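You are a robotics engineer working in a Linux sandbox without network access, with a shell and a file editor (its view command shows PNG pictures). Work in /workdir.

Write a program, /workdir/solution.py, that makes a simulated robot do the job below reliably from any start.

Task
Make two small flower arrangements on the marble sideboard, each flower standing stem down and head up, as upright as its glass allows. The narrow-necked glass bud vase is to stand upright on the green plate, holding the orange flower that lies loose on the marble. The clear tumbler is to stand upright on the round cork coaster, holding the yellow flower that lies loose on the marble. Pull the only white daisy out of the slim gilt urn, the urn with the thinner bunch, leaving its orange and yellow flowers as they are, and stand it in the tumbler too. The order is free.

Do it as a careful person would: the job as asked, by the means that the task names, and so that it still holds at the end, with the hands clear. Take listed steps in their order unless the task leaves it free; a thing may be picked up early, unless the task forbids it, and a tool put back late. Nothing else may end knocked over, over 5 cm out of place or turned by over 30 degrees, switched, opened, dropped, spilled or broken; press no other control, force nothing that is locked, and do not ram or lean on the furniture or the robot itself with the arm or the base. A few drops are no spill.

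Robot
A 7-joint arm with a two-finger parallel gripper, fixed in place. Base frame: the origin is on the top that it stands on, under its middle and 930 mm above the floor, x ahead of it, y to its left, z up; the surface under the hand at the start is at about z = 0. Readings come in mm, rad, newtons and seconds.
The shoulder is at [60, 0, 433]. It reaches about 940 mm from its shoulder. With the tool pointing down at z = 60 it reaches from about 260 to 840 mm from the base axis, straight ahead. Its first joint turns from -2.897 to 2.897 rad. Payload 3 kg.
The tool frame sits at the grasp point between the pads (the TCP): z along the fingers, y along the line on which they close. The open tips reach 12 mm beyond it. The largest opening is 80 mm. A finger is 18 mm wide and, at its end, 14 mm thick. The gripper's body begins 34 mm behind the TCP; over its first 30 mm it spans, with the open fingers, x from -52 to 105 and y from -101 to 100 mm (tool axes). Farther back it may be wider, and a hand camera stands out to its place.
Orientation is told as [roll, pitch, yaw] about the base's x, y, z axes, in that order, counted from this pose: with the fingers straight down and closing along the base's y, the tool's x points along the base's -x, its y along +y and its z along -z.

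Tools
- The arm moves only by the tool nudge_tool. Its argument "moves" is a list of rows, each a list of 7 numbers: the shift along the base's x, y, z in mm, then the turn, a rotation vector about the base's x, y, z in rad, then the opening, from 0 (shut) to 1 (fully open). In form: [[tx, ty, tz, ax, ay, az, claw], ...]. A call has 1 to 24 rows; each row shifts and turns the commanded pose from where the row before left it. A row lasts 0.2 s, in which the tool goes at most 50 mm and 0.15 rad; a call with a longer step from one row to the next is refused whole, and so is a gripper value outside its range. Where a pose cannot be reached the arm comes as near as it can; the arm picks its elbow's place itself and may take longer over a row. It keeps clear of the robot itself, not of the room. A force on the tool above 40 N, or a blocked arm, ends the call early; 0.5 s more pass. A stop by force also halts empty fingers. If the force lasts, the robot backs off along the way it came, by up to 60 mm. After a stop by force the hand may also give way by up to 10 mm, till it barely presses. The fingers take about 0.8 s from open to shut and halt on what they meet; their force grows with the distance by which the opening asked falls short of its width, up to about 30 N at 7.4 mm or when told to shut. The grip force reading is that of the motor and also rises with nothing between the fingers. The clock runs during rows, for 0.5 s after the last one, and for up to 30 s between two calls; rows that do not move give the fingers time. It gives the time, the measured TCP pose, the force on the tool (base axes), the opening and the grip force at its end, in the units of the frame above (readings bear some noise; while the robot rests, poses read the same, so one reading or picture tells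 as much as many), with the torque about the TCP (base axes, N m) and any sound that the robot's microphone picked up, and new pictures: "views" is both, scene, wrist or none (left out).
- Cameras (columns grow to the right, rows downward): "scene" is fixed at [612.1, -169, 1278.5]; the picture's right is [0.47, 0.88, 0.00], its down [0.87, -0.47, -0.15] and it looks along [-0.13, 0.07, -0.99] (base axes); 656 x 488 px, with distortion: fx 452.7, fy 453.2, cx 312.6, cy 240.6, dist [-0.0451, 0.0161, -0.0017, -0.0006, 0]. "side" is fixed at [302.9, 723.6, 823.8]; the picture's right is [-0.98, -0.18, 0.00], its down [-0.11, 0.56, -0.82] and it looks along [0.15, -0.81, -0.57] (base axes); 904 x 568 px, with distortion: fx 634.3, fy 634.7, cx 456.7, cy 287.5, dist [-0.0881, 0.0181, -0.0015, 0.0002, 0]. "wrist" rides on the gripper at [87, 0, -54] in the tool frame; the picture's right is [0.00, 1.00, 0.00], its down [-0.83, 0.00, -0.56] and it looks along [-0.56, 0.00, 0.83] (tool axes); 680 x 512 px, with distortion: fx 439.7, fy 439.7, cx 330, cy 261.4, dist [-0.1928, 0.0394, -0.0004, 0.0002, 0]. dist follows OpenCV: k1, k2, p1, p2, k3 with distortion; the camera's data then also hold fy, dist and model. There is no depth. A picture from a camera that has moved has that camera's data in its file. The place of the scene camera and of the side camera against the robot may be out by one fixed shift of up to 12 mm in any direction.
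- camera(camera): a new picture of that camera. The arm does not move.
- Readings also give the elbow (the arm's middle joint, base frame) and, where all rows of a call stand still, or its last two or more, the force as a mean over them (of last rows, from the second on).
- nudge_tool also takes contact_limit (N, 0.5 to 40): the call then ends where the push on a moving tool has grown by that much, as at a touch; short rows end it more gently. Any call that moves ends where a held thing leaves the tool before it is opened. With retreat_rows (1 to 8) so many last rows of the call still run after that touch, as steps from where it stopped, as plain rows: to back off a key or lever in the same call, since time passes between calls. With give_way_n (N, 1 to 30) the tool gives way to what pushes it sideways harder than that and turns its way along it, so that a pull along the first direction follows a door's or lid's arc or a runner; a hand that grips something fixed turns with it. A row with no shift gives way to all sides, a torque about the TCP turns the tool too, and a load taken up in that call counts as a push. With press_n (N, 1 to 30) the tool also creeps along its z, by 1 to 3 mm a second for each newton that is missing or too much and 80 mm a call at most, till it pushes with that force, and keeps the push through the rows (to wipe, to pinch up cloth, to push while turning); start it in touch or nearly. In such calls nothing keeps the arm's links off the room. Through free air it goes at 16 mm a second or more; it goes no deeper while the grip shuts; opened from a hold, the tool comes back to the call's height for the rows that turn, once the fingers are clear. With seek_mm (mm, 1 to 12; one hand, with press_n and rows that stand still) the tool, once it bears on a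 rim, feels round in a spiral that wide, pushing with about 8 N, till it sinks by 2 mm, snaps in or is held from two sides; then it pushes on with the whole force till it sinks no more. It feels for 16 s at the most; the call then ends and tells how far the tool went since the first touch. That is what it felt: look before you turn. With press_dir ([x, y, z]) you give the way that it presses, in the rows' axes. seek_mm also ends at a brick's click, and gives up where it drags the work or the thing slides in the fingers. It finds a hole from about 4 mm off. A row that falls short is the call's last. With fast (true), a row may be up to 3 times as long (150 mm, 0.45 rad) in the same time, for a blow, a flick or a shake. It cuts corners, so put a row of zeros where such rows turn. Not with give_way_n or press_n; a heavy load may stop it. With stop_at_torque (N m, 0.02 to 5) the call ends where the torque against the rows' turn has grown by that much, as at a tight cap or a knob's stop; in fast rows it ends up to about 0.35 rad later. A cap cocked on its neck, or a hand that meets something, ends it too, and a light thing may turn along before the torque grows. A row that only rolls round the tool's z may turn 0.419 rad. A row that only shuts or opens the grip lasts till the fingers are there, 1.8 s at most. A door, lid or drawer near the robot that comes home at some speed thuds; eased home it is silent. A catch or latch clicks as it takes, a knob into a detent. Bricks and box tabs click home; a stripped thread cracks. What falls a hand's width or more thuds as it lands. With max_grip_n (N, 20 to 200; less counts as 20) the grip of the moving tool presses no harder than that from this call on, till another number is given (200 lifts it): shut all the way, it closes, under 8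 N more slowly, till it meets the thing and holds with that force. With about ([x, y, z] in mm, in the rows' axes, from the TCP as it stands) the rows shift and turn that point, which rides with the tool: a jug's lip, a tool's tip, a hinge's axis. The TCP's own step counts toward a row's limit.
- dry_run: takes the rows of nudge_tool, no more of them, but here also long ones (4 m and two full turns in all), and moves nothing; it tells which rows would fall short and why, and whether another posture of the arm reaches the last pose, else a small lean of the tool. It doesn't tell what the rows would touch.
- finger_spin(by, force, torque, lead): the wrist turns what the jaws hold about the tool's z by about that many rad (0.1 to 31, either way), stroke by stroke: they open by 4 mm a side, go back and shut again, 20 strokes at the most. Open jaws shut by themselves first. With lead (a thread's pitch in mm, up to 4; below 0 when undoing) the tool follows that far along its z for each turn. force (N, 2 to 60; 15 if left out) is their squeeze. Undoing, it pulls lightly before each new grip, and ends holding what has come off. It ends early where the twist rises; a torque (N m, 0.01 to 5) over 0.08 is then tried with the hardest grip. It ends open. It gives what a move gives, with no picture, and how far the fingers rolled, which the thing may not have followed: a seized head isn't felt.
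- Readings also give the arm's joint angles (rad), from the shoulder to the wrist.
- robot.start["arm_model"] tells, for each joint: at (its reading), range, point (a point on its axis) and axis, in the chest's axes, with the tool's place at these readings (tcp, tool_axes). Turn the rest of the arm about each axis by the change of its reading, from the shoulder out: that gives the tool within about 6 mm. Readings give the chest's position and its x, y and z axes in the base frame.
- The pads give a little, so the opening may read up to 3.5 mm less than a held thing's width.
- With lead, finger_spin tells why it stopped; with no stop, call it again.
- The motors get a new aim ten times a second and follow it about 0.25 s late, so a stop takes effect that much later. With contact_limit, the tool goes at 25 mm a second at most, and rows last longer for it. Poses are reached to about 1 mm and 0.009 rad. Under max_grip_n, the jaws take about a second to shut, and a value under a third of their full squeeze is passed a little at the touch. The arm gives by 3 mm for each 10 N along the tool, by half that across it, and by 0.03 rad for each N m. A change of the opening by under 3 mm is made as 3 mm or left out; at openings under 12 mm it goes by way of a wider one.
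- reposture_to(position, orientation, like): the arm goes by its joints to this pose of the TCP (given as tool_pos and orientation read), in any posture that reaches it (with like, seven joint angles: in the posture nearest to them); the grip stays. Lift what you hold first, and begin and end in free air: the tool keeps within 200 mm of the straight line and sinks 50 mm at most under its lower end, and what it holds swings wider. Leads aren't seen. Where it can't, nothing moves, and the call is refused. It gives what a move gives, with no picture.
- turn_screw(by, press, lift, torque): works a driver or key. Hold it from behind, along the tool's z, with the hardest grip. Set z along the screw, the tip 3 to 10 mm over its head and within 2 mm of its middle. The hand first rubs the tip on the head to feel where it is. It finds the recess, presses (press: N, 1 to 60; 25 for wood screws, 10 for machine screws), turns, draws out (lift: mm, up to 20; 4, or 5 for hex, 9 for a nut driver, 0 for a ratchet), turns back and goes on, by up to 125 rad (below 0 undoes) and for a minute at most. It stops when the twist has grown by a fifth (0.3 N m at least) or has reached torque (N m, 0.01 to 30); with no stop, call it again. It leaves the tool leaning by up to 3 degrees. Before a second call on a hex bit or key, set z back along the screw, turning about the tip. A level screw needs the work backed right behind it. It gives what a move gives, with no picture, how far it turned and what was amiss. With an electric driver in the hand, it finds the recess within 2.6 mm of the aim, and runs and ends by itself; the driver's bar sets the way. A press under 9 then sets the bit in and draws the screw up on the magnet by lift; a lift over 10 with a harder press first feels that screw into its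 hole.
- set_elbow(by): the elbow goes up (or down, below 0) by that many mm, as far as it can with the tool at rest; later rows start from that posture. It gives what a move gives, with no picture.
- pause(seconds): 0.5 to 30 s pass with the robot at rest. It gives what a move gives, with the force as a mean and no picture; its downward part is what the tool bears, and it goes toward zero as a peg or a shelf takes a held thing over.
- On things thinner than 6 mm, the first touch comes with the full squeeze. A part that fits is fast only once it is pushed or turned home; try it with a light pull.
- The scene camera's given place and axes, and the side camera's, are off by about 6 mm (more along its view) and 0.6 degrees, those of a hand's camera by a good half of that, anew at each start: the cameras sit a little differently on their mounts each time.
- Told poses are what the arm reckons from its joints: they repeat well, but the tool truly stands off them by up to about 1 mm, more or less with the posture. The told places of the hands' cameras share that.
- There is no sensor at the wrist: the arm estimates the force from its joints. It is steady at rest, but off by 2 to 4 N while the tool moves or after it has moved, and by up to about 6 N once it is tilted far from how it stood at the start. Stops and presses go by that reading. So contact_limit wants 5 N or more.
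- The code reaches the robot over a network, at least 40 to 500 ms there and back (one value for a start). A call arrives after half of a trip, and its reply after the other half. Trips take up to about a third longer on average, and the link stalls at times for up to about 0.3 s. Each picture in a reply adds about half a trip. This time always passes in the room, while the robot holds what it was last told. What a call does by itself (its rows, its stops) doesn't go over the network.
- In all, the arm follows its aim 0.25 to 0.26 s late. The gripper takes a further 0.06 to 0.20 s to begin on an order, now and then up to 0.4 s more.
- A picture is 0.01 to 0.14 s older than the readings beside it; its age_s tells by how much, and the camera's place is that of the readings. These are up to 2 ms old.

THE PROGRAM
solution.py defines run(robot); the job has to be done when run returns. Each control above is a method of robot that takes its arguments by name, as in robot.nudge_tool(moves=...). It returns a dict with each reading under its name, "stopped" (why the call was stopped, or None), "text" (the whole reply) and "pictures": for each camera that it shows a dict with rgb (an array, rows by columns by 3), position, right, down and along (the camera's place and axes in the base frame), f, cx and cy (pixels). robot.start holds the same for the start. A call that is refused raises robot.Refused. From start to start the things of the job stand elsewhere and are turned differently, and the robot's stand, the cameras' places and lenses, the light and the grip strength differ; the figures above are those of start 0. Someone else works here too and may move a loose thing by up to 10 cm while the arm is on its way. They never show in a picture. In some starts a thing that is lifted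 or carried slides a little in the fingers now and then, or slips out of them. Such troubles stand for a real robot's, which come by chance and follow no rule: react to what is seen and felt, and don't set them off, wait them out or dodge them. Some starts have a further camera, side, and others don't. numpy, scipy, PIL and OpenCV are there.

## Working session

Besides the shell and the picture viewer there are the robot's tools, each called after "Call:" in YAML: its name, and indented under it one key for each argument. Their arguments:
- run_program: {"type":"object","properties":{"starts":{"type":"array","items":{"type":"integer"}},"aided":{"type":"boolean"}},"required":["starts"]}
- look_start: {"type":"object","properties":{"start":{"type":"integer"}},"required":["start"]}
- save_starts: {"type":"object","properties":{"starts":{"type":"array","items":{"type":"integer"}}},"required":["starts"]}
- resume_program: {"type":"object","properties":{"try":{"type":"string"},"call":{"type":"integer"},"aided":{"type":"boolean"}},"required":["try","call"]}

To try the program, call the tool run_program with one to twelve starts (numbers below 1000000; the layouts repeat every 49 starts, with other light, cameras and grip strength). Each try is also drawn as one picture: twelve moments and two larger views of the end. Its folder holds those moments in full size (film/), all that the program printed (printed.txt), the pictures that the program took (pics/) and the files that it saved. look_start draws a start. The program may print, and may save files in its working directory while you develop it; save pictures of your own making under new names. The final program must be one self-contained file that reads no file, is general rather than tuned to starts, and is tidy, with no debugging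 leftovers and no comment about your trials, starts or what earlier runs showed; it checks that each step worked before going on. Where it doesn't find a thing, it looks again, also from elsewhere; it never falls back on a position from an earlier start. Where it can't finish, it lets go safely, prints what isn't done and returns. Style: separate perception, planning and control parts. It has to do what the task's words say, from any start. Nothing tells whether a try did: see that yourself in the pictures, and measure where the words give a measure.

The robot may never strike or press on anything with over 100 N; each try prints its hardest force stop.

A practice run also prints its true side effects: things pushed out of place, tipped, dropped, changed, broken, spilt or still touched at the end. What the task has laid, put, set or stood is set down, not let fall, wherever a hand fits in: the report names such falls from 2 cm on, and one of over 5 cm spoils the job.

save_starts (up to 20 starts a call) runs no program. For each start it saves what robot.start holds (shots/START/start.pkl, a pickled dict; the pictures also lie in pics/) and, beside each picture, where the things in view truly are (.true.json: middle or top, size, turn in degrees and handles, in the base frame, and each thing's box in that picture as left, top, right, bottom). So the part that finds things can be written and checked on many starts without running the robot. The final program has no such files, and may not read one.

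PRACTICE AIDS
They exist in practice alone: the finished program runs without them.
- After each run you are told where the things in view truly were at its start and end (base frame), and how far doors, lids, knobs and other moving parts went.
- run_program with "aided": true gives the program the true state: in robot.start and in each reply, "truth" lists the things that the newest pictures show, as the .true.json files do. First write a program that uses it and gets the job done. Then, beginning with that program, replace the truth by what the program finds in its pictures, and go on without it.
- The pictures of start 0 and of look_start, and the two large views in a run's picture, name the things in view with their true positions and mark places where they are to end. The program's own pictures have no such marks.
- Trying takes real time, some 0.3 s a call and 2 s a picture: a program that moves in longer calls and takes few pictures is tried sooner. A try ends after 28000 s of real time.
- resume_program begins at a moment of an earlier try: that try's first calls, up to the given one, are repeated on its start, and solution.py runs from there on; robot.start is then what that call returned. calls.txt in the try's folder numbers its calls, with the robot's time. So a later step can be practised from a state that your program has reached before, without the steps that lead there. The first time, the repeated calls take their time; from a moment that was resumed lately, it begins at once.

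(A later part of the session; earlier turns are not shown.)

```bash
cd /workdir && wc -l src/* && cat src/50_job*
```

```text
    19 src/00_head.py
   114 src/10_geometry.py
   188 src/15_things.py
   208 src/20_camera.py
   158 src/22_rounds.py
   165 src/24_flowers.py
    89 src/26_held.py
   153 src/28_observer.py
   112 src/30_arm.py
   173 src/32_room.py
   227 src/34_search.py
   334 src/36_moves.py
    93 src/40_control.py
   416 src/50_job.py
  2449 total
# =============================================================================
# The job: going places and looking
# =============================================================================

# Tilts of the line of sight, each with its cost.
FROM_ABOVE = ((0.0, 0.0), (0.3, 0.2), (0.6, 1.0))
STEEPLY = ((0.3, 0.0), (0.55, 0.3), (0.8, 1.0))
ASLANT = ((0.8, 0.0), (0.6, 0.5), (1.0, 0.5))
SPARE_LOOKS = 2


def required(plan, what):
    if plan is None:
        raise Setback(f'no way was found to {what}')
    return plan


class Looker:
    """Takes the arm along free ways, and to where its camera sees what has to be measured."""

    def __init__(self, robot):
        self.arm, self.observer = Arm(robot), Observer()
        self.layout = self.observer.layout
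        self.load = NO_LOAD     # balls that cover what is in the hand
        self.flower = None      # a flower in the hand, in the tool frame
        self.inspected = set()  # the glasses that were seen closely since the hand last took or left anything
        self.rough_marble = find_marble([self.view('scene')]) or Marble(heading(np.pi / 2), 0.0)

    @property
    def marble(self):
        return self.layout.marble or self.rough_marble

    @property
    def hand(self):
        return Hand(max(self.arm.asked_opening, 5.0), self.load)

    @property
    def knows_room(self):
        return len(self.layout.urns) == 2

    @property
    def room(self):
        return room_of(self.layout) if self.knows_room else blind_room(self.marble)

    def begin(self, manoeuvre, what):
        """Takes the arm to the posture in which a manoeuvre begins."""
        goal = required(manoeuvre, what).joints
        over = self.layout.marble if self.layout.held else None
        self.arm.travel(required(find_way(self.arm.joints, goal, self.room, self.hand, over), what))
        return manoeuvre

    def view(self, camera='wrist'):
        view = View(self.arm.picture(camera), self.observer.mount if camera == 'wrist' else None)
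        in_hand = self.flower.moved(self.arm.pose).outline() if self.flower else []
        return view.without(robot_outline(self.arm.joints, self.arm.opening) + in_hand)

    def look(self, target, distance, tilts, ignore=(), unlike=()):
        raised = SIGHT_PAST_BLOOM if self.layout.held else SIGHT_PAST_FINGERS
        options = look_options(self.layout, target, distance, self.hand, tilts, ignore, unlike, raised)
        self.begin(cheapest(options, self.arm.joints), 'a place to look from')
        return self.view()

    def go_to_lookout(self, aside):
        pose = lookout_pose(bearing(self.marble.along) + aside)
        self.begin(cheapest([Manoeuvre([Leg(pose, self.room, self.hand)])], self.arm.joints), 'a lookout')

    def surveys(self):
        """Sets of pictures of the whole marble: from the lookouts, then from nearer and from other sides."""
        if not self.knows_room:
            pose = self.arm.pose
            self.arm.move([make_pose(pose[:3, :3], heading(bearing(pose[:3, 3])) * 330 + UP * 680)], 40.0)
        views = []
        for lookouts in ((-0.7, 0.0), (0.45, -0.35)):
            if not views or not self.knows_room:
                for aside in lookouts:
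                    self.go_to_lookout(aside)
                    views += [self.view()] if views else [self.view(), self.view('scene')]
                yield views
        for tilts in (STEEPLY, ASLANT) if self.knows_room else ():
            marble = self.marble
            for ahead in (250.0, 500.0, 750.0):
                target, views = marble.along * ahead + marble.outward * (marble.front - 0.45 * MARBLE_DEPTH), []
                for _ in range(2):
                    views.append(self.look(target + UP * 60, 480.0, tilts, unlike=views))
                yield views

    def search(self, _):
        """Looks for all that is missing."""
        for views in self.surveys():
            self.observer.survey(views)
            if not self.observer.missing:
                return
        raise Setback('not found: ' + ', '.join(thing.name for thing in self.observer.missing))

    def locate(self, thing, looks, rise=0.0, distance=250.0, tilts=STEEPLY):
        """Measures a round thing in so many close looks, with more from elsewhere if it doesn't show or has moved."""
        layout, views, good = self.layout, [], []
        while len(good) < looks:
            if len(views) >= looks + SPARE_LOOKS:
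                self.observer.forget(thing, *layout.kinds_in(thing))
                raise Setback(f'the {thing.name} is not where it was')
            place, contents = layout.places[thing], layout.kinds_in(thing)
            views.append(self.look(place + UP * (thing.height + rise), distance, tilts, [thing, SWAY, *contents], views))
            if self.observer.spot(thing, views[-1], SHIFTED):
                shift = at_height(layout.places[thing] - place, 0)
                good = (good if norm(shift) < CLOSE_BY else []) + views[-1:]
                layout.flowers.update({kind: layout.flowers[kind].moved(shifted(np.eye(4), shift)) for kind in contents})
        return good

    def study(self, kind, holder, views, looks):
        """Measures a flower in at least so many pictures, with more from elsewhere; gives none if it doesn't show."""
        views = list(views)
        while len(views) < looks or not self.observer.measure_flower(kind, views, holder):
            if len(views) >= looks + SPARE_LOOKS:
                self.observer.forget(kind, *[SLIM_URN] * (holder is SLIM_URN))
                return []
            flower = self.layout.flowers[kind]
            if holder is SLIM_URN:
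                views.append(self.look(flower.head, 230.0, ASLANT if views else STEEPLY, [kind, holder], views))
            elif holder:
                views.append(self.look(flower.at(150), 330.0, ASLANT, [kind, holder, SWAY], views))
            else:
                views.append(self.look(flower.at(125), 330.0, FROM_ABOVE, [kind], views))
        return views

    def inspect(self, glass):
        """Measures a glass, its support and the flowers in it from two sides."""
        layout = self.layout
        kinds = [kind for kind in (DAISY, YELLOW, ORANGE) if kind in layout.kinds_in(glass)]
        views = self.locate(glass, 2, 150.0 - glass.height, 380.0, ASLANT) if kinds else self.locate(glass, 2)
        support = SUPPORT[glass]
        if layout.is_done(glass) and not any([self.observer.spot(support, view) for view in views]):
            self.locate(support, 1)
        try:
            lost = [kind.name for kind in kinds if not self.study(kind, glass, views, 2)]
        finally:
            self.observer.forget(*[SWAY] * (glass is TUMBLER))
        if lost:
            raise Setback(f'not seen in the {glass.name}: ' + ', '.join(lost))
        self.inspected.add(glass)


# =============================================================================
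# The job: taking and leaving things
# =============================================================================

LEAST_HEAD_MATCH = 0.07
TOUCH_RANGE = 7.0       # how much higher or lower than planned a thing may come to rest


class Handler(Looker):
    """Picks up and sets down glasses and flowers, and checks each stage."""

    def __init__(self, robot):
        super().__init__(robot)
        self.way_out = []       # poses that lead the hand out of where it is
        self.foot = self.origin = self.riders = None    # of a held glass: its foot in the tool frame, its last place, its flowers
        self.tracker = None

    def take(self, thing, load):
        self.arm.set_opening(0.0)
        self.inspected.clear()
        if not self.arm.grips:
            raise Setback(f'the fingers missed the {thing.name}')
        self.layout.held, self.load = thing, load
        self.observer.forget(*self.layout.kinds_in(thing), thing)

    def let_go(self, opening):
        self.arm.set_opening(opening)
        self.layout.held, self.load, self.flower = None, NO_LOAD, None

    def back_out(self):
        """After a setback: opens the hand if nothing is in it, and leaves the way it came."""
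        if self.arm.asked_opening == 0 and not (self.layout.held and self.arm.grips):
            self.let_go(APPROACH_OPENING.get(self.layout.held, STEM_OPENING))
        self.arm.glide(self.way_out, 8.0, BUMP_FORCE)
        self.way_out = []

    def pick_glass(self, glass):
        arm, layout, support = self.arm, self.layout, SUPPORT[glass]
        arm.set_opening(APPROACH_OPENING[glass])
        self.locate(support, 1, tilts=FROM_ABOVE, distance=330.0)
        if layout.kinds_in(glass):
            self.inspect(glass)
        else:
            self.locate(glass, 2 if glass is VASE else 1)
        if layout.is_done(glass):
            return
        planned = layout.places[glass]
        plan = plan_glass_pick(layout, glass, layout.places[support] + UP * support.floor, arm.joints)
        poses = self.begin(plan, f'take the {glass.name}').poses
        self.way_out = poses[:1]
        for pose in poses[1:3]:
            if not self.observer.spot(glass, self.view(), SHIFTED) or level_gap(layout.places[glass], planned) > 12:
                raise Setback(f'the {glass.name} has moved')
            self.way_out.insert(0, arm.pose)
            arm.move([shifted(pose, layout.places[glass] - planned)], 6.0, BUMP_FORCE)
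        self.origin, self.foot = layout.places[glass], to_local(arm.pose, layout.places[glass])
        self.riders = [layout.flowers[kind].in_frame(arm.pose) for kind in layout.kinds_in(glass)]
        self.take(glass, glass_load(layout, glass, arm.pose))
        self.way_out = []
        arm.move([shifted(arm.pose, UP * 20)], 8.0)

    def carry_glass(self, glass, goal):
        arm = self.arm
        carries = glass_carries(self.layout, glass, self.load, arm.pose, to_base(arm.pose, self.foot), goal)
        arm.move(required(cheapest(carries, arm.joints, stay=True), f'carry the {glass.name}').poses[1:-3], 20.0)
        if not arm.grips:
            raise Setback(f'the {glass.name} has slipped')

    def lower_glass(self, glass):
        """Sets the held glass down where it is, and leaves it."""
        arm, layout = self.arm, self.layout
        foot = to_base(arm.pose, self.foot)
        place = at_height(foot, layout.surface(foot))
        if not arm.touch(shifted(arm.pose, place - foot - UP * 2 * TOUCH_RANGE)):
            raise Setback(f'the {glass.name} met nothing to stand on')
        self.let_go(APPROACH_OPENING[glass])
        layout.places[glass] = place
        layout.flowers.update({rider.kind: rider.moved(arm.pose) for rider in self.riders})
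        far, near = glass_approach(glass, arm.pose)
        self.way_out = [far]
        arm.move([near, far], 10.0)
        self.way_out = []
        self.observer.spot(glass, self.view())

    def place_glass(self, glass):
        support = SUPPORT[glass]
        self.carry_glass(glass, self.layout.places[support] + UP * support.floor)
        view = self.view()
        if not self.observer.lies_still(support, view):
            if not self.observer.spot(support, view, SHIFTED):
                self.observer.forget(support)
            if not self.layout.knows(support) or level_gap(self.layout.places[support], to_base(self.arm.pose, self.foot)) > 6:
                raise Setback(f'the {support.name} has moved')
        self.lower_glass(glass)

    def put_glass_back(self, glass):
        self.carry_glass(glass, self.origin)
        self.lower_glass(glass)

    def pick_flower(self, kind):
        arm, layout = self.arm, self.layout
        arm.set_opening(STEM_OPENING)
        holder = layout.holder_of(layout.flowers[kind])
        views = self.study(kind, holder, [], 1 if holder is None and kind is not DAISY else 2)
        if not views:
            raise Setback(f'the {kind.name} is not where it was')
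        if layout.is_done(kind):
            return
        planned = layout.flowers[kind]
        poses = self.begin(plan_flower_pick(layout, planned, arm.joints), f'take the {kind.name}').poses
        views.append(self.view())
        if not self.observer.shows_flower(planned, views[-1]) or not self.observer.measure_flower(kind, views, holder):
            raise Setback(f'the {kind.name} has moved')
        flower = layout.flowers[kind]
        poses = realigned(poses, planned, flower)
        self.way_out = poses[:1]
        arm.move(poses[:2], 5.0, BUMP_FORCE)
        if holder in SUPPORT:
            self.observer.disturb(holder)
        self.take(kind, flower_load(flower.in_frame(arm.pose)))
        view = self.view()
        self.flower = pinched(flower.in_frame(arm.pose))
        self.tracker = HeadTracker(view, arm.pose, self.flower)
        self.way_out = poses[2:]
        arm.move(poses[2:3], 6.0)
        self.way_out = poses[3:]
        arm.move(poses[3:], 15.0)
        self.way_out = []

    def follow_flower(self):
        """Measures anew how the held flower sits between the fingers."""
        flower, match = self.tracker.follow(self.view())
        if match < LEAST_HEAD_MATCH or not self.arm.grips:
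            raise Setback(f'the {self.layout.held.name} has slipped')
        self.flower, self.load = flower, flower_load(flower)

    def steer(self, stance, stage):
        """Takes the held flower to a stage of its insertion, and again if it slid on the way or came short."""
        for _ in range(4):
            goal = insertion(self.layout, self.flower, stance).poses[stage]
            stem = self.flower.at([0.0, self.flower.kind.hold])
            if np.abs(to_base(goal, stem) - to_base(self.arm.pose, stem)).max() < 1.8:
                break
            self.arm.move([goal], 4.0, BUMP_FORCE)
            self.follow_flower()

    def approach_glass(self, kind):
        """Brings the held flower above its glass, and tells how it is to stand there."""
        layout, glass = self.layout, GLASS_FOR[kind]
        self.follow_flower()
        self.locate(glass, 1, distance=340.0 if layout.kinds_in(glass) else 290.0)
        self.follow_flower()
        stance = self.begin(plan_insertion(layout, self.flower, self.arm.joints), f'the {glass.name}').note
        self.follow_flower()
        self.steer(stance, 0)
        return stance

    def seat_flower(self, kind, stance):
        """Lowers the held flower into its glass, eases it against the wall, and stands its tip on the floor."""
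        arm = self.arm
        self.observer.disturb(GLASS_FOR[kind])
        for stage in (1, 2):
            self.way_out.insert(0, arm.pose)
            self.steer(stance, stage)
        down = insertion(self.layout, self.flower, stance).poses[-1]
        if kind is DAISY:   # so slanting a stem would turn in the fingers before the floor is felt
            arm.move([down], 1.0, BUMP_FORCE)
        else:
            arm.move([shifted(down, UP * HOVER)], 1.0, BUMP_FORCE)
            if not arm.touch(shifted(down, -UP * 2 * TOUCH_RANGE), 1.0):
                raise Setback(f'the {kind.name} met no floor')
        self.follow_flower()

    def insert_flower(self, kind):
        self.seat_flower(kind, self.approach_glass(kind))
        self.leave_flower(kind)

    def leave_flower(self, kind):
        """Lets go of a flower in its glass, and takes the hand away."""
        arm, layout = self.arm, self.layout
        layout.flowers[kind] = self.flower.moved(arm.pose)
        self.let_go(FULL_OPENING)
        self.way_out = []
        retreat = cheapest(retreats(layout, kind, arm.pose), arm.joints, stay=True)
        if GLASS_FOR[kind] is TUMBLER:
            layout.places[SWAY] = layout.places[TUMBLER]
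        arm.move(retreat.poses[1:] if retreat else [shifted(arm.pose, -arm.pose[:3, 2] * 60)], 12.0)

    def lay_flower_down(self, kind):
        arm = self.arm
        poses = self.begin(cheapest(lay_downs(self.layout, self.flower), arm.joints), f'lay the {kind.name} down').poses
        self.way_out = poses[2:]
        arm.touch(shifted(poses[1], -UP * 3))
        self.layout.flowers[kind] = self.flower.moved(arm.pose)
        self.let_go(STEM_OPENING)
        self.back_out()

    def lower_flower(self, kind):
        """The last resort: lets go of a flower once it has met whatever is below it."""
        above = self.arm.pose
        self.arm.touch(make_pose(above[:3, :3], at_height(above[:3, 3], RESTING_HEAD)))
        self.let_go(STEM_OPENING)
        self.arm.glide([above], 10.0, BUMP_FORCE)


# =============================================================================
# The job: choosing the next step
# =============================================================================

MOST_STEPS = 80
MOST_PICKS = {DAISY: 6, YELLOW: 9, ORANGE: 6}


class Job(Handler):
    """Does whatever the layout still lacks, step by step, till all is seen to be in place."""

    def __init__(self, robot):
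        super().__init__(robot)
        self.tries, self.tries_with_grip = Counter(), Counter()

    def wanted_steps(self):
        """The steps that would help now, the most pressing first: a method, its thing, and how often it may be tried."""
        layout, held, missing = self.layout, self.layout.held, self.observer.missing
        if held in SUPPORT:
            steps = [(self.place_glass, held, 3)] * layout.knows(SUPPORT[held])
            return steps + [(self.put_glass_back, held, 1), (self.lower_glass, held, 2)]
        if held:
            step = (self.insert_flower, held, 3) if layout.knows(GLASS_FOR[held]) else (self.search, frozenset(missing), 1)
            return [step, (self.lay_flower_down, held, 2), (self.lower_flower, held, 1)]
        steps = [(self.inspect, TUMBLER, 2)] * (layout.knows(SWAY) and layout.knows(TUMBLER))
        steps += [(self.search, frozenset(missing), 2)] * bool(missing)
        if not self.knows_room:
            return steps
        for glass, support in SUPPORT.items():
            if layout.knows(glass) and layout.knows(support) and not layout.is_done(glass):
                steps.append((self.pick_glass, glass, 5))
        for kind, glass in GLASS_FOR.items():
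            if layout.knows(kind) and layout.knows(glass) and not layout.is_done(kind):
                steps.append((self.pick_flower, kind, MOST_PICKS[kind]) if glass in self.inspected else (self.inspect, glass, 2))
        return steps + [(self.inspect, glass, 2) for glass in SUPPORT if layout.knows(glass) and glass not in self.inspected]

    def next_step(self):
        tries = self.tries + self.tries_with_grip
        return next(((method, thing) for method, thing, most in self.wanted_steps() if tries[method, thing] < most), None)

    def attempt(self, method, thing):
        """Runs a step. Looks that succeed aren't counted, and each new grip has its own tries."""
        tries = self.tries_with_grip if self.layout.held else self.tries
        tries[method, thing] += 1
        try:
            method(thing)
            if method in (self.inspect, self.search):
                del tries[method, thing]
        except Setback as setback:
            print(f'Setback: {setback}.')
            self.back_out()
        if not self.layout.held:
            self.tries_with_grip.clear()

    def run(self):
        for count in range(2 * MOST_STEPS):
            step = self.next_step()
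            if step is None or (count >= MOST_STEPS and not self.layout.held):
                break
            self.attempt(*step)
        self.let_go(FULL_OPENING)
        self.attempt(self.go_to_lookout, 0.0)
        undone = [f'the {thing.name} does not stand upright {"on" if thing in SUPPORT else "in"} the {goal.name}'
                  for thing, goal in {**SUPPORT, **GLASS_FOR}.items() if not self.layout.is_done(thing)]
        print('Not done: ' + '; '.join(undone) + '.' if undone else 'Both arrangements are made.')


def run(robot):
    Job(robot).run()
```

```bash
cd /workdir && cat src/40_control*
```

```text
# =============================================================================
# Control: the robot's calls
# =============================================================================

TOUCH_FORCE, BUMP_FORCE = 6.0, 9.0
EMPTY_OPENING = 0.5


class Setback(Exception):
    """A step did not go as planned."""


class Arm:
    """Moves the tool and keeps the newest readings."""

    def __init__(self, robot):
        self.robot = robot
        self.reading = robot.start
        self.asked_opening = FULL_OPENING

    @property
    def pose(self):
        axes = Rotation.from_euler('xyz', self.reading['orientation']).as_matrix() @ TOOL_DOWN
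        return make_pose(axes, self.reading['tool_pos'])

    @property
    def joints(self):
        return np.array(self.reading['joint angles'], float)

    @property
    def opening(self):
        return float(self.reading['opening'])

    @property
    def grips(self):
        return self.asked_opening == 0 and self.opening > EMPTY_OPENING

    def send(self, steps, views='none', **limits):
        """Runs steps (shift and turn) as rows, and tells why they stopped early, if they did."""
        rows = [[float(v) for v in step] + [self.asked_opening / FULL_OPENING] for step in steps]
        for first in range(0, len(rows), 24):
            self.reading = self.robot.nudge_tool(moves=rows[first:first + 24], views=views, **limits)
            if self.reading['stopped']:
                return self.reading['stopped']
        return None

    def glide(self, poses, step=25.0, contact=None):
        """Moves straight from pose to pose; with contact, a push of so many newtons ends the move."""
        steps, before = [], self.pose
        for goal in poses:
            for pose in poses_between(before, goal, step, min(step / 250, 0.14)):
                steps.append([*(pose[:3, 3] - before[:3, 3]), *rotvec(pose[:3, :3] @ before[:3, :3].T)])
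                before = pose
        return self.send(steps, **({} if contact is None else {'contact_limit': contact}))

    def move(self, poses, step=25.0, contact=None):
        """Like glide, where nothing should end the move early."""
        stop = self.glide(poses, step, contact)
        if stop:
            raise Setback(f'a move ended early ({stop})')

    def touch(self, pose, step=2.5):
        """Moves towards a pose, and tells whether something was met on the way."""
        return bool(self.glide([pose], step, TOUCH_FORCE))

    def set_opening(self, opening):
        if opening != self.asked_opening:
            self.asked_opening = opening
            self.send(np.zeros((3, 6)))

    def hop(self, joints):
        pose = tool_pose(joints)
        angles = Rotation.from_matrix(pose[:3, :3] @ TOOL_DOWN).as_euler('xyz')
        try:
            self.reading = self.robot.reposture_to(position=pose[:3, 3].tolist(), orientation=angles.tolist(),
                                                   like=joints.tolist())
        except self.robot.Refused:
            return self.glide([tool_pose(q) for q in np.linspace(self.joints, joints, 7)[1:]], 40.0)
        return self.reading['stopped']

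    def travel(self, way):
        """Follows a way by the joints; if something stops the arm, it goes back to where it last was free."""
        for joints in short_hops(way):
            before = self.joints
            if stop := self.hop(joints):
                self.hop(before)
                raise Setback(f'a move ended early ({stop})')

    def picture(self, camera):
        self.send(np.zeros((1, 6)), views=camera)
        return self.reading['pictures'][camera]
```

```bash
cd /workdir && cat src/00_head* src/10_geo* src/15_things*
```

```text
"""Makes two small flower arrangements on a marble sideboard.

The parts, in order: geometry, the things and their sizes, perception (pictures
to places), planning (places to motions), control (motions to robot calls) and
the job itself, which looks, acts and checks step by step.
"""

import copy
import heapq
from collections import Counter
from dataclasses import dataclass, field, replace
from functools import cached_property

import cv2
import numpy as np
from scipy import ndimage, optimize
from scipy.spatial.transform import Rotation


# =============================================================================
# Geometry (mm and rad, base frame; a pose is a 4 x 4 matrix)
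# =============================================================================

UP = np.array([0.0, 0.0, 1.0])
TOOL_DOWN = np.diag([-1.0, 1.0, -1.0])


def unit(v):
    v = np.asarray(v, float)
    return v / np.maximum(np.linalg.norm(v, axis=-1, keepdims=True), 1e-12)


def norm(v):
    return float(np.linalg.norm(v))


def at_height(p, z):
    return np.array([p[0], p[1], z], float)


def level_gap(a, b):
    return float(np.hypot(a[0] - b[0], a[1] - b[1]))


def heading(angle):
    return np.array([np.cos(angle), np.sin(angle), 0.0])


def leaning(azimuth, tilt):
    """The downward direction, tilted towards an azimuth."""
    return heading(azimuth) * np.sin(tilt) - UP * np.cos(tilt)


def bearing(v):
    return float(np.arctan2(v[1], v[0]))


def wrap(angle):
    return (angle + np.pi) % (2 * np.pi) - np.pi


def angle_between(a, b):
    return float(np.arccos(np.clip(unit(a) @ unit(b), -1, 1)))


def turn(axis, angle):
    return Rotation.from_rotvec(unit(axis) * angle).as_matrix()


def turn_between(a, b):
    """The shortest turn that takes direction a to direction b."""
    return turn(np.cross(a, b), angle_between(a, b))


def rotvec(matrix):
    return Rotation.from_matrix(matrix).as_rotvec()


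def make_pose(axes, position):
    pose = np.eye(4)
    pose[:3, :3] = axes
    pose[:3, 3] = position
    return pose


def tool_axes(along, closing):
    """Tool axes with the fingers along one direction, closing as near as may be along another."""
    z = unit(along)
    y = unit(closing - (closing @ z) * z)
    return np.column_stack([np.cross(y, z), y, z])


def shifted(pose, shift):
    return make_pose(pose[:3, :3], pose[:3, 3] + shift)


def turned_about(pose, matrix, pivot):
    return make_pose(matrix @ pose[:3, :3], pivot + matrix @ (pose[:3, 3] - pivot))


def to_base(pose, points):
    return np.asarray(points, float) @ pose[:3, :3].T + pose[:3, 3]


def to_local(pose, points):
    return (np.asarray(points, float) - pose[:3, 3]) @ pose[:3, :3]


def blend(a, b, part):
    step = Rotation.from_rotvec(rotvec(b[:3, :3] @ a[:3, :3].T) * part).as_matrix()
    return make_pose(step @ a[:3, :3], a[:3, 3] + part * (b[:3, 3] - a[:3, 3]))


def pose_gap(a, b):
    return norm(b[:3, 3] - a[:3, 3]), norm(rotvec(b[:3, :3] @ a[:3, :3].T))


def poses_between(a, b, step_mm, step_rad):
    distance, angle = pose_gap(a, b)
    count = max(1, int(np.ceil(max(distance / step_mm, angle / step_rad))))
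    return [blend(a, b, (k + 1) / count) for k in range(count)]


def circle_points(centre, radius, count):
    angles = np.linspace(0, 2 * np.pi, count, endpoint=False)
    return centre + radius * np.column_stack([np.cos(angles), np.sin(angles), np.zeros(count)])


def ball_points(centre, radius):
    rings = [circle_points(UP * np.sin(rise), np.cos(rise), 16) for rise in np.linspace(-1.3, 1.3, 7)]
    return centre + radius * np.vstack(rings)


# =============================================================================
# The things and their sizes
# =============================================================================

@dataclass(frozen=True)
class Round:
    """A round thing, known in pictures by the circle of its upper edge."""
    name: str
    radius: float
    height: float
    floor: float    # height of the face that it carries things on
    rings: tuple    # its outline, as rings: inner, outer, low, high, rounding

    @property
    def depth(self):
        return self.height - self.floor


@dataclass(frozen=True)
class Urn:
    name: str
    looks: tuple    # where petals are, and are not: inner, outer, height, weight
    rings: tuple


@dataclass(frozen=True)
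class Kind:
    """A kind of flower. Lengths run along the stem from its tip."""
    name: str
    length: float   # to the middle of the head
    knee: float     # to the bend in the stem
    bend: float
    hold: float     # to where the fingers take it
    most_lean: float    # at which it counts as standing well in its glass

    def points(self, distance):
        """Points of the stem, in the flower's frame."""
        upper = np.maximum(np.asarray(distance, float) - self.knee, 0)
        return np.stack([upper * np.sin(self.bend), 0 * upper, distance - upper * (1 - np.cos(self.bend))], axis=-1)

    def ring(self, distance, radius, count):
        """Points round the upper stem, in the flower's frame."""
        return self.points(distance) + circle_points(np.zeros(3), radius, count) @ turn([0, 1, 0], self.bend).T


VASE = Round('bud vase', 11.0, 149.7, 12.0, ((0, 15, 0, 68, 20), (0, 0, 60, 138, 14)))
TUMBLER = Round('tumbler', 38.8, 91.2, 12.0, ((0, 38, 0, 90, 3),))
PLATE = Round('green plate', 99.2, 19.5, 6.0, ((0, 96, 0, 4, 3), (75, 97, 0, 17, 3)))
COASTER = Round('cork coaster', 50.3, 3.0, 6.0, ((0, 48, 0, 4, 2),))
SWAY = Round('room that a flower may fall into', 0.0, 0.0, 0.0, ((0, 150, 130, 240, 45),))
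SUPPORT = {VASE: PLATE, TUMBLER: COASTER}
OFF_CENTRE = {PLATE: 16.0, COASTER: 13.0}   # how far from its middle a glass may stand
TUMBLER_TAPER, RIM_WIDTH = 0.06, 4.5

SLIM_URN = Urn('slim urn', ((100, 128, 360, 1.0), (72, 92, 235, 0.8), (142, 165, 350, -0.8), (0, 55, 250, -1.0)),
               ((0, 72, 0, 100, 5), (0, 70, 120, 240, 30), (0, 108, 290, 300, 36), (116, 116, 330, 366, 31)))
FULL_URN = Urn('full urn', ((120, 155, 340, 1.0), (0, 45, 5, 0.7), (190, 220, 340, -0.9), (75, 105, 0, -0.4)),
               ((0, 72, 0, 100, 5), (0, 80, 130, 240, 35), (0, 0, 330, 330, 182)))
HOLDER_FLOOR, HOLDER_TOP, BUNCH_TOP = 184.0, 236.0, 397.0
HOLDER_PLAY = 0.016     # the lean of a stem in its hole of the urn's holder

ORANGE = Kind('orange flower', 222.0, 120.0, 0.0, 172.0, 0.3)
YELLOW = Kind('yellow flower', 222.0, 120.0, 0.0, 172.0, 0.3)
DAISY = Kind('white daisy', 262.0, 120.0, 0.218, 208.0, 0.77)
GLASS_FOR = {DAISY: TUMBLER, YELLOW: TUMBLER, ORANGE: VASE}
STEM_RADIUS, HEAD_RADIUS = 2.5, 33.0
LEAF_DEPTH = 30.0       # the leaves begin this far below the middle of a head
DISC_RISE, DISC_RADIUS = 4.0, 8.5       # the daisy's yellow disc, above the middle of its head
RESTING_HEAD = 22.5     # the middle of a lying flower's head above the marble
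MARBLE_DEPTH, WORK_LENGTH = 692.0, 1000.0
MIRROR_FRAME = 62.0     # how far the mirror's frame stands out from the wall
SCONCE_AT = (-690.0, 110.0)     # along the wall from the slim urn, and out from the wall
SCONCE_RING = (0, 290, 590, 1100, 20)


@dataclass
class Flower:
    """A flower's frame has its origin at the tip, z up the stem and x the way that the stem bends."""
    kind: Kind
    frame: np.ndarray

    @classmethod
    def pointing(cls, kind, tip, axis, bend_way):
        return cls(kind, make_pose(tool_axes(axis, np.cross(axis, bend_way)), tip))

    @property
    def tip(self):
        return self.frame[:3, 3]

    @property
    def axis(self):
        return self.frame[:3, 2]

    @property
    def upper_axis(self):
        return self.axis * np.cos(self.kind.bend) + self.frame[:3, 0] * np.sin(self.kind.bend)

    @property
    def head(self):
        return self.at(self.kind.length)

    def at(self, distance):
        return to_base(self.frame, self.kind.points(distance))

    def moved(self, pose):
        return Flower(self.kind, pose @ self.frame)

    def in_frame(self, pose):
        return self.moved(np.linalg.inv(pose))

    def outline(self):
        """Convex bodies that cover the head and the stem."""
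        kind = self.kind
        head = [kind.ring(kind.length + rise, radius, 16) for rise, radius in ((10, 20), (2, 36), (-LEAF_DEPTH, 18))]
        stem = [kind.ring(distance, 3 * STEM_RADIUS, 6) for distance in (0, kind.knee, kind.hold)]
        return [to_base(self.frame, np.vstack(rings)) for rings in (head, stem)]


@dataclass
class Marble:
    """The sideboard's top: a strip between the wall and the front edge."""
    outward: np.ndarray
    front: float

    @property
    def back(self):
        return self.front - MARBLE_DEPTH

    @property
    def along(self):
        """The way along the wall that lies ahead of the robot."""
        across = np.cross(UP, self.outward)
        return across * np.sign(across[0])

    def holds(self, points, margin=0.0):
        depth = np.asarray(points) @ self.outward
        return (depth > self.back + margin) & (depth < self.front - margin)


@dataclass
class Layout:
    """Where things are believed to be. A place is the middle of a thing's foot."""
    marble: Marble = None
    urns: dict = field(default_factory=dict)
    places: dict = field(default_factory=dict)
    flowers: dict = field(default_factory=dict)
    held: object = None     # the glass, or the kind of flower, that is in the hand

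    def surface(self, points):
        """The height of the marble, the coaster or the plate under some points."""
        heights = np.zeros(np.shape(points)[:-1])
        for support in SUPPORT.values():
            if support in self.places:
                out = np.linalg.norm((points - self.places[support])[..., :2], axis=-1) / support.radius
                heights = np.where(out < 1, np.interp(out, [0.65, 1], [support.floor, support.height]), heights)
        return heights

    def floor_of(self, holder):
        """The middle and the radius of the floor on which stems stand in a glass or urn."""
        if holder is SLIM_URN:
            return self.urns[holder] + UP * HOLDER_FLOOR, 45.0
        return self.places[holder] + UP * holder.floor, 31.0 if holder is TUMBLER else 24.0

    def holder_of(self, flower):
        """The glass or urn that a flower stands in, if any."""
        if flower.axis[2] > 0.5:
            for glass in SUPPORT:
                if glass in self.places and level_gap(flower.tip, self.places[glass]) < 36 and flower.tip[2] < glass.height:
                    return glass
            if flower.tip[2] > HOLDER_FLOOR - 10 and level_gap(flower.tip, self.urns[SLIM_URN]) < 60:
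                return SLIM_URN
        return None

    def kinds_in(self, glass):
        return [kind for kind, flower in self.flowers.items() if self.holder_of(flower) is glass]

    def knows(self, thing):
        return thing in self.urns or thing in self.places or thing in self.flowers

    def is_done(self, thing):
        """Whether a glass stands on its support, or a flower upright in its glass."""
        if thing in SUPPORT:
            support = SUPPORT[thing]
            return (self.knows(thing) and self.knows(support)
                    and level_gap(self.places[thing], self.places[support]) < OFF_CENTRE[support])
        return thing in self.kinds_in(GLASS_FOR[thing]) and angle_between(self.flowers[thing].axis, UP) < thing.most_lean
```

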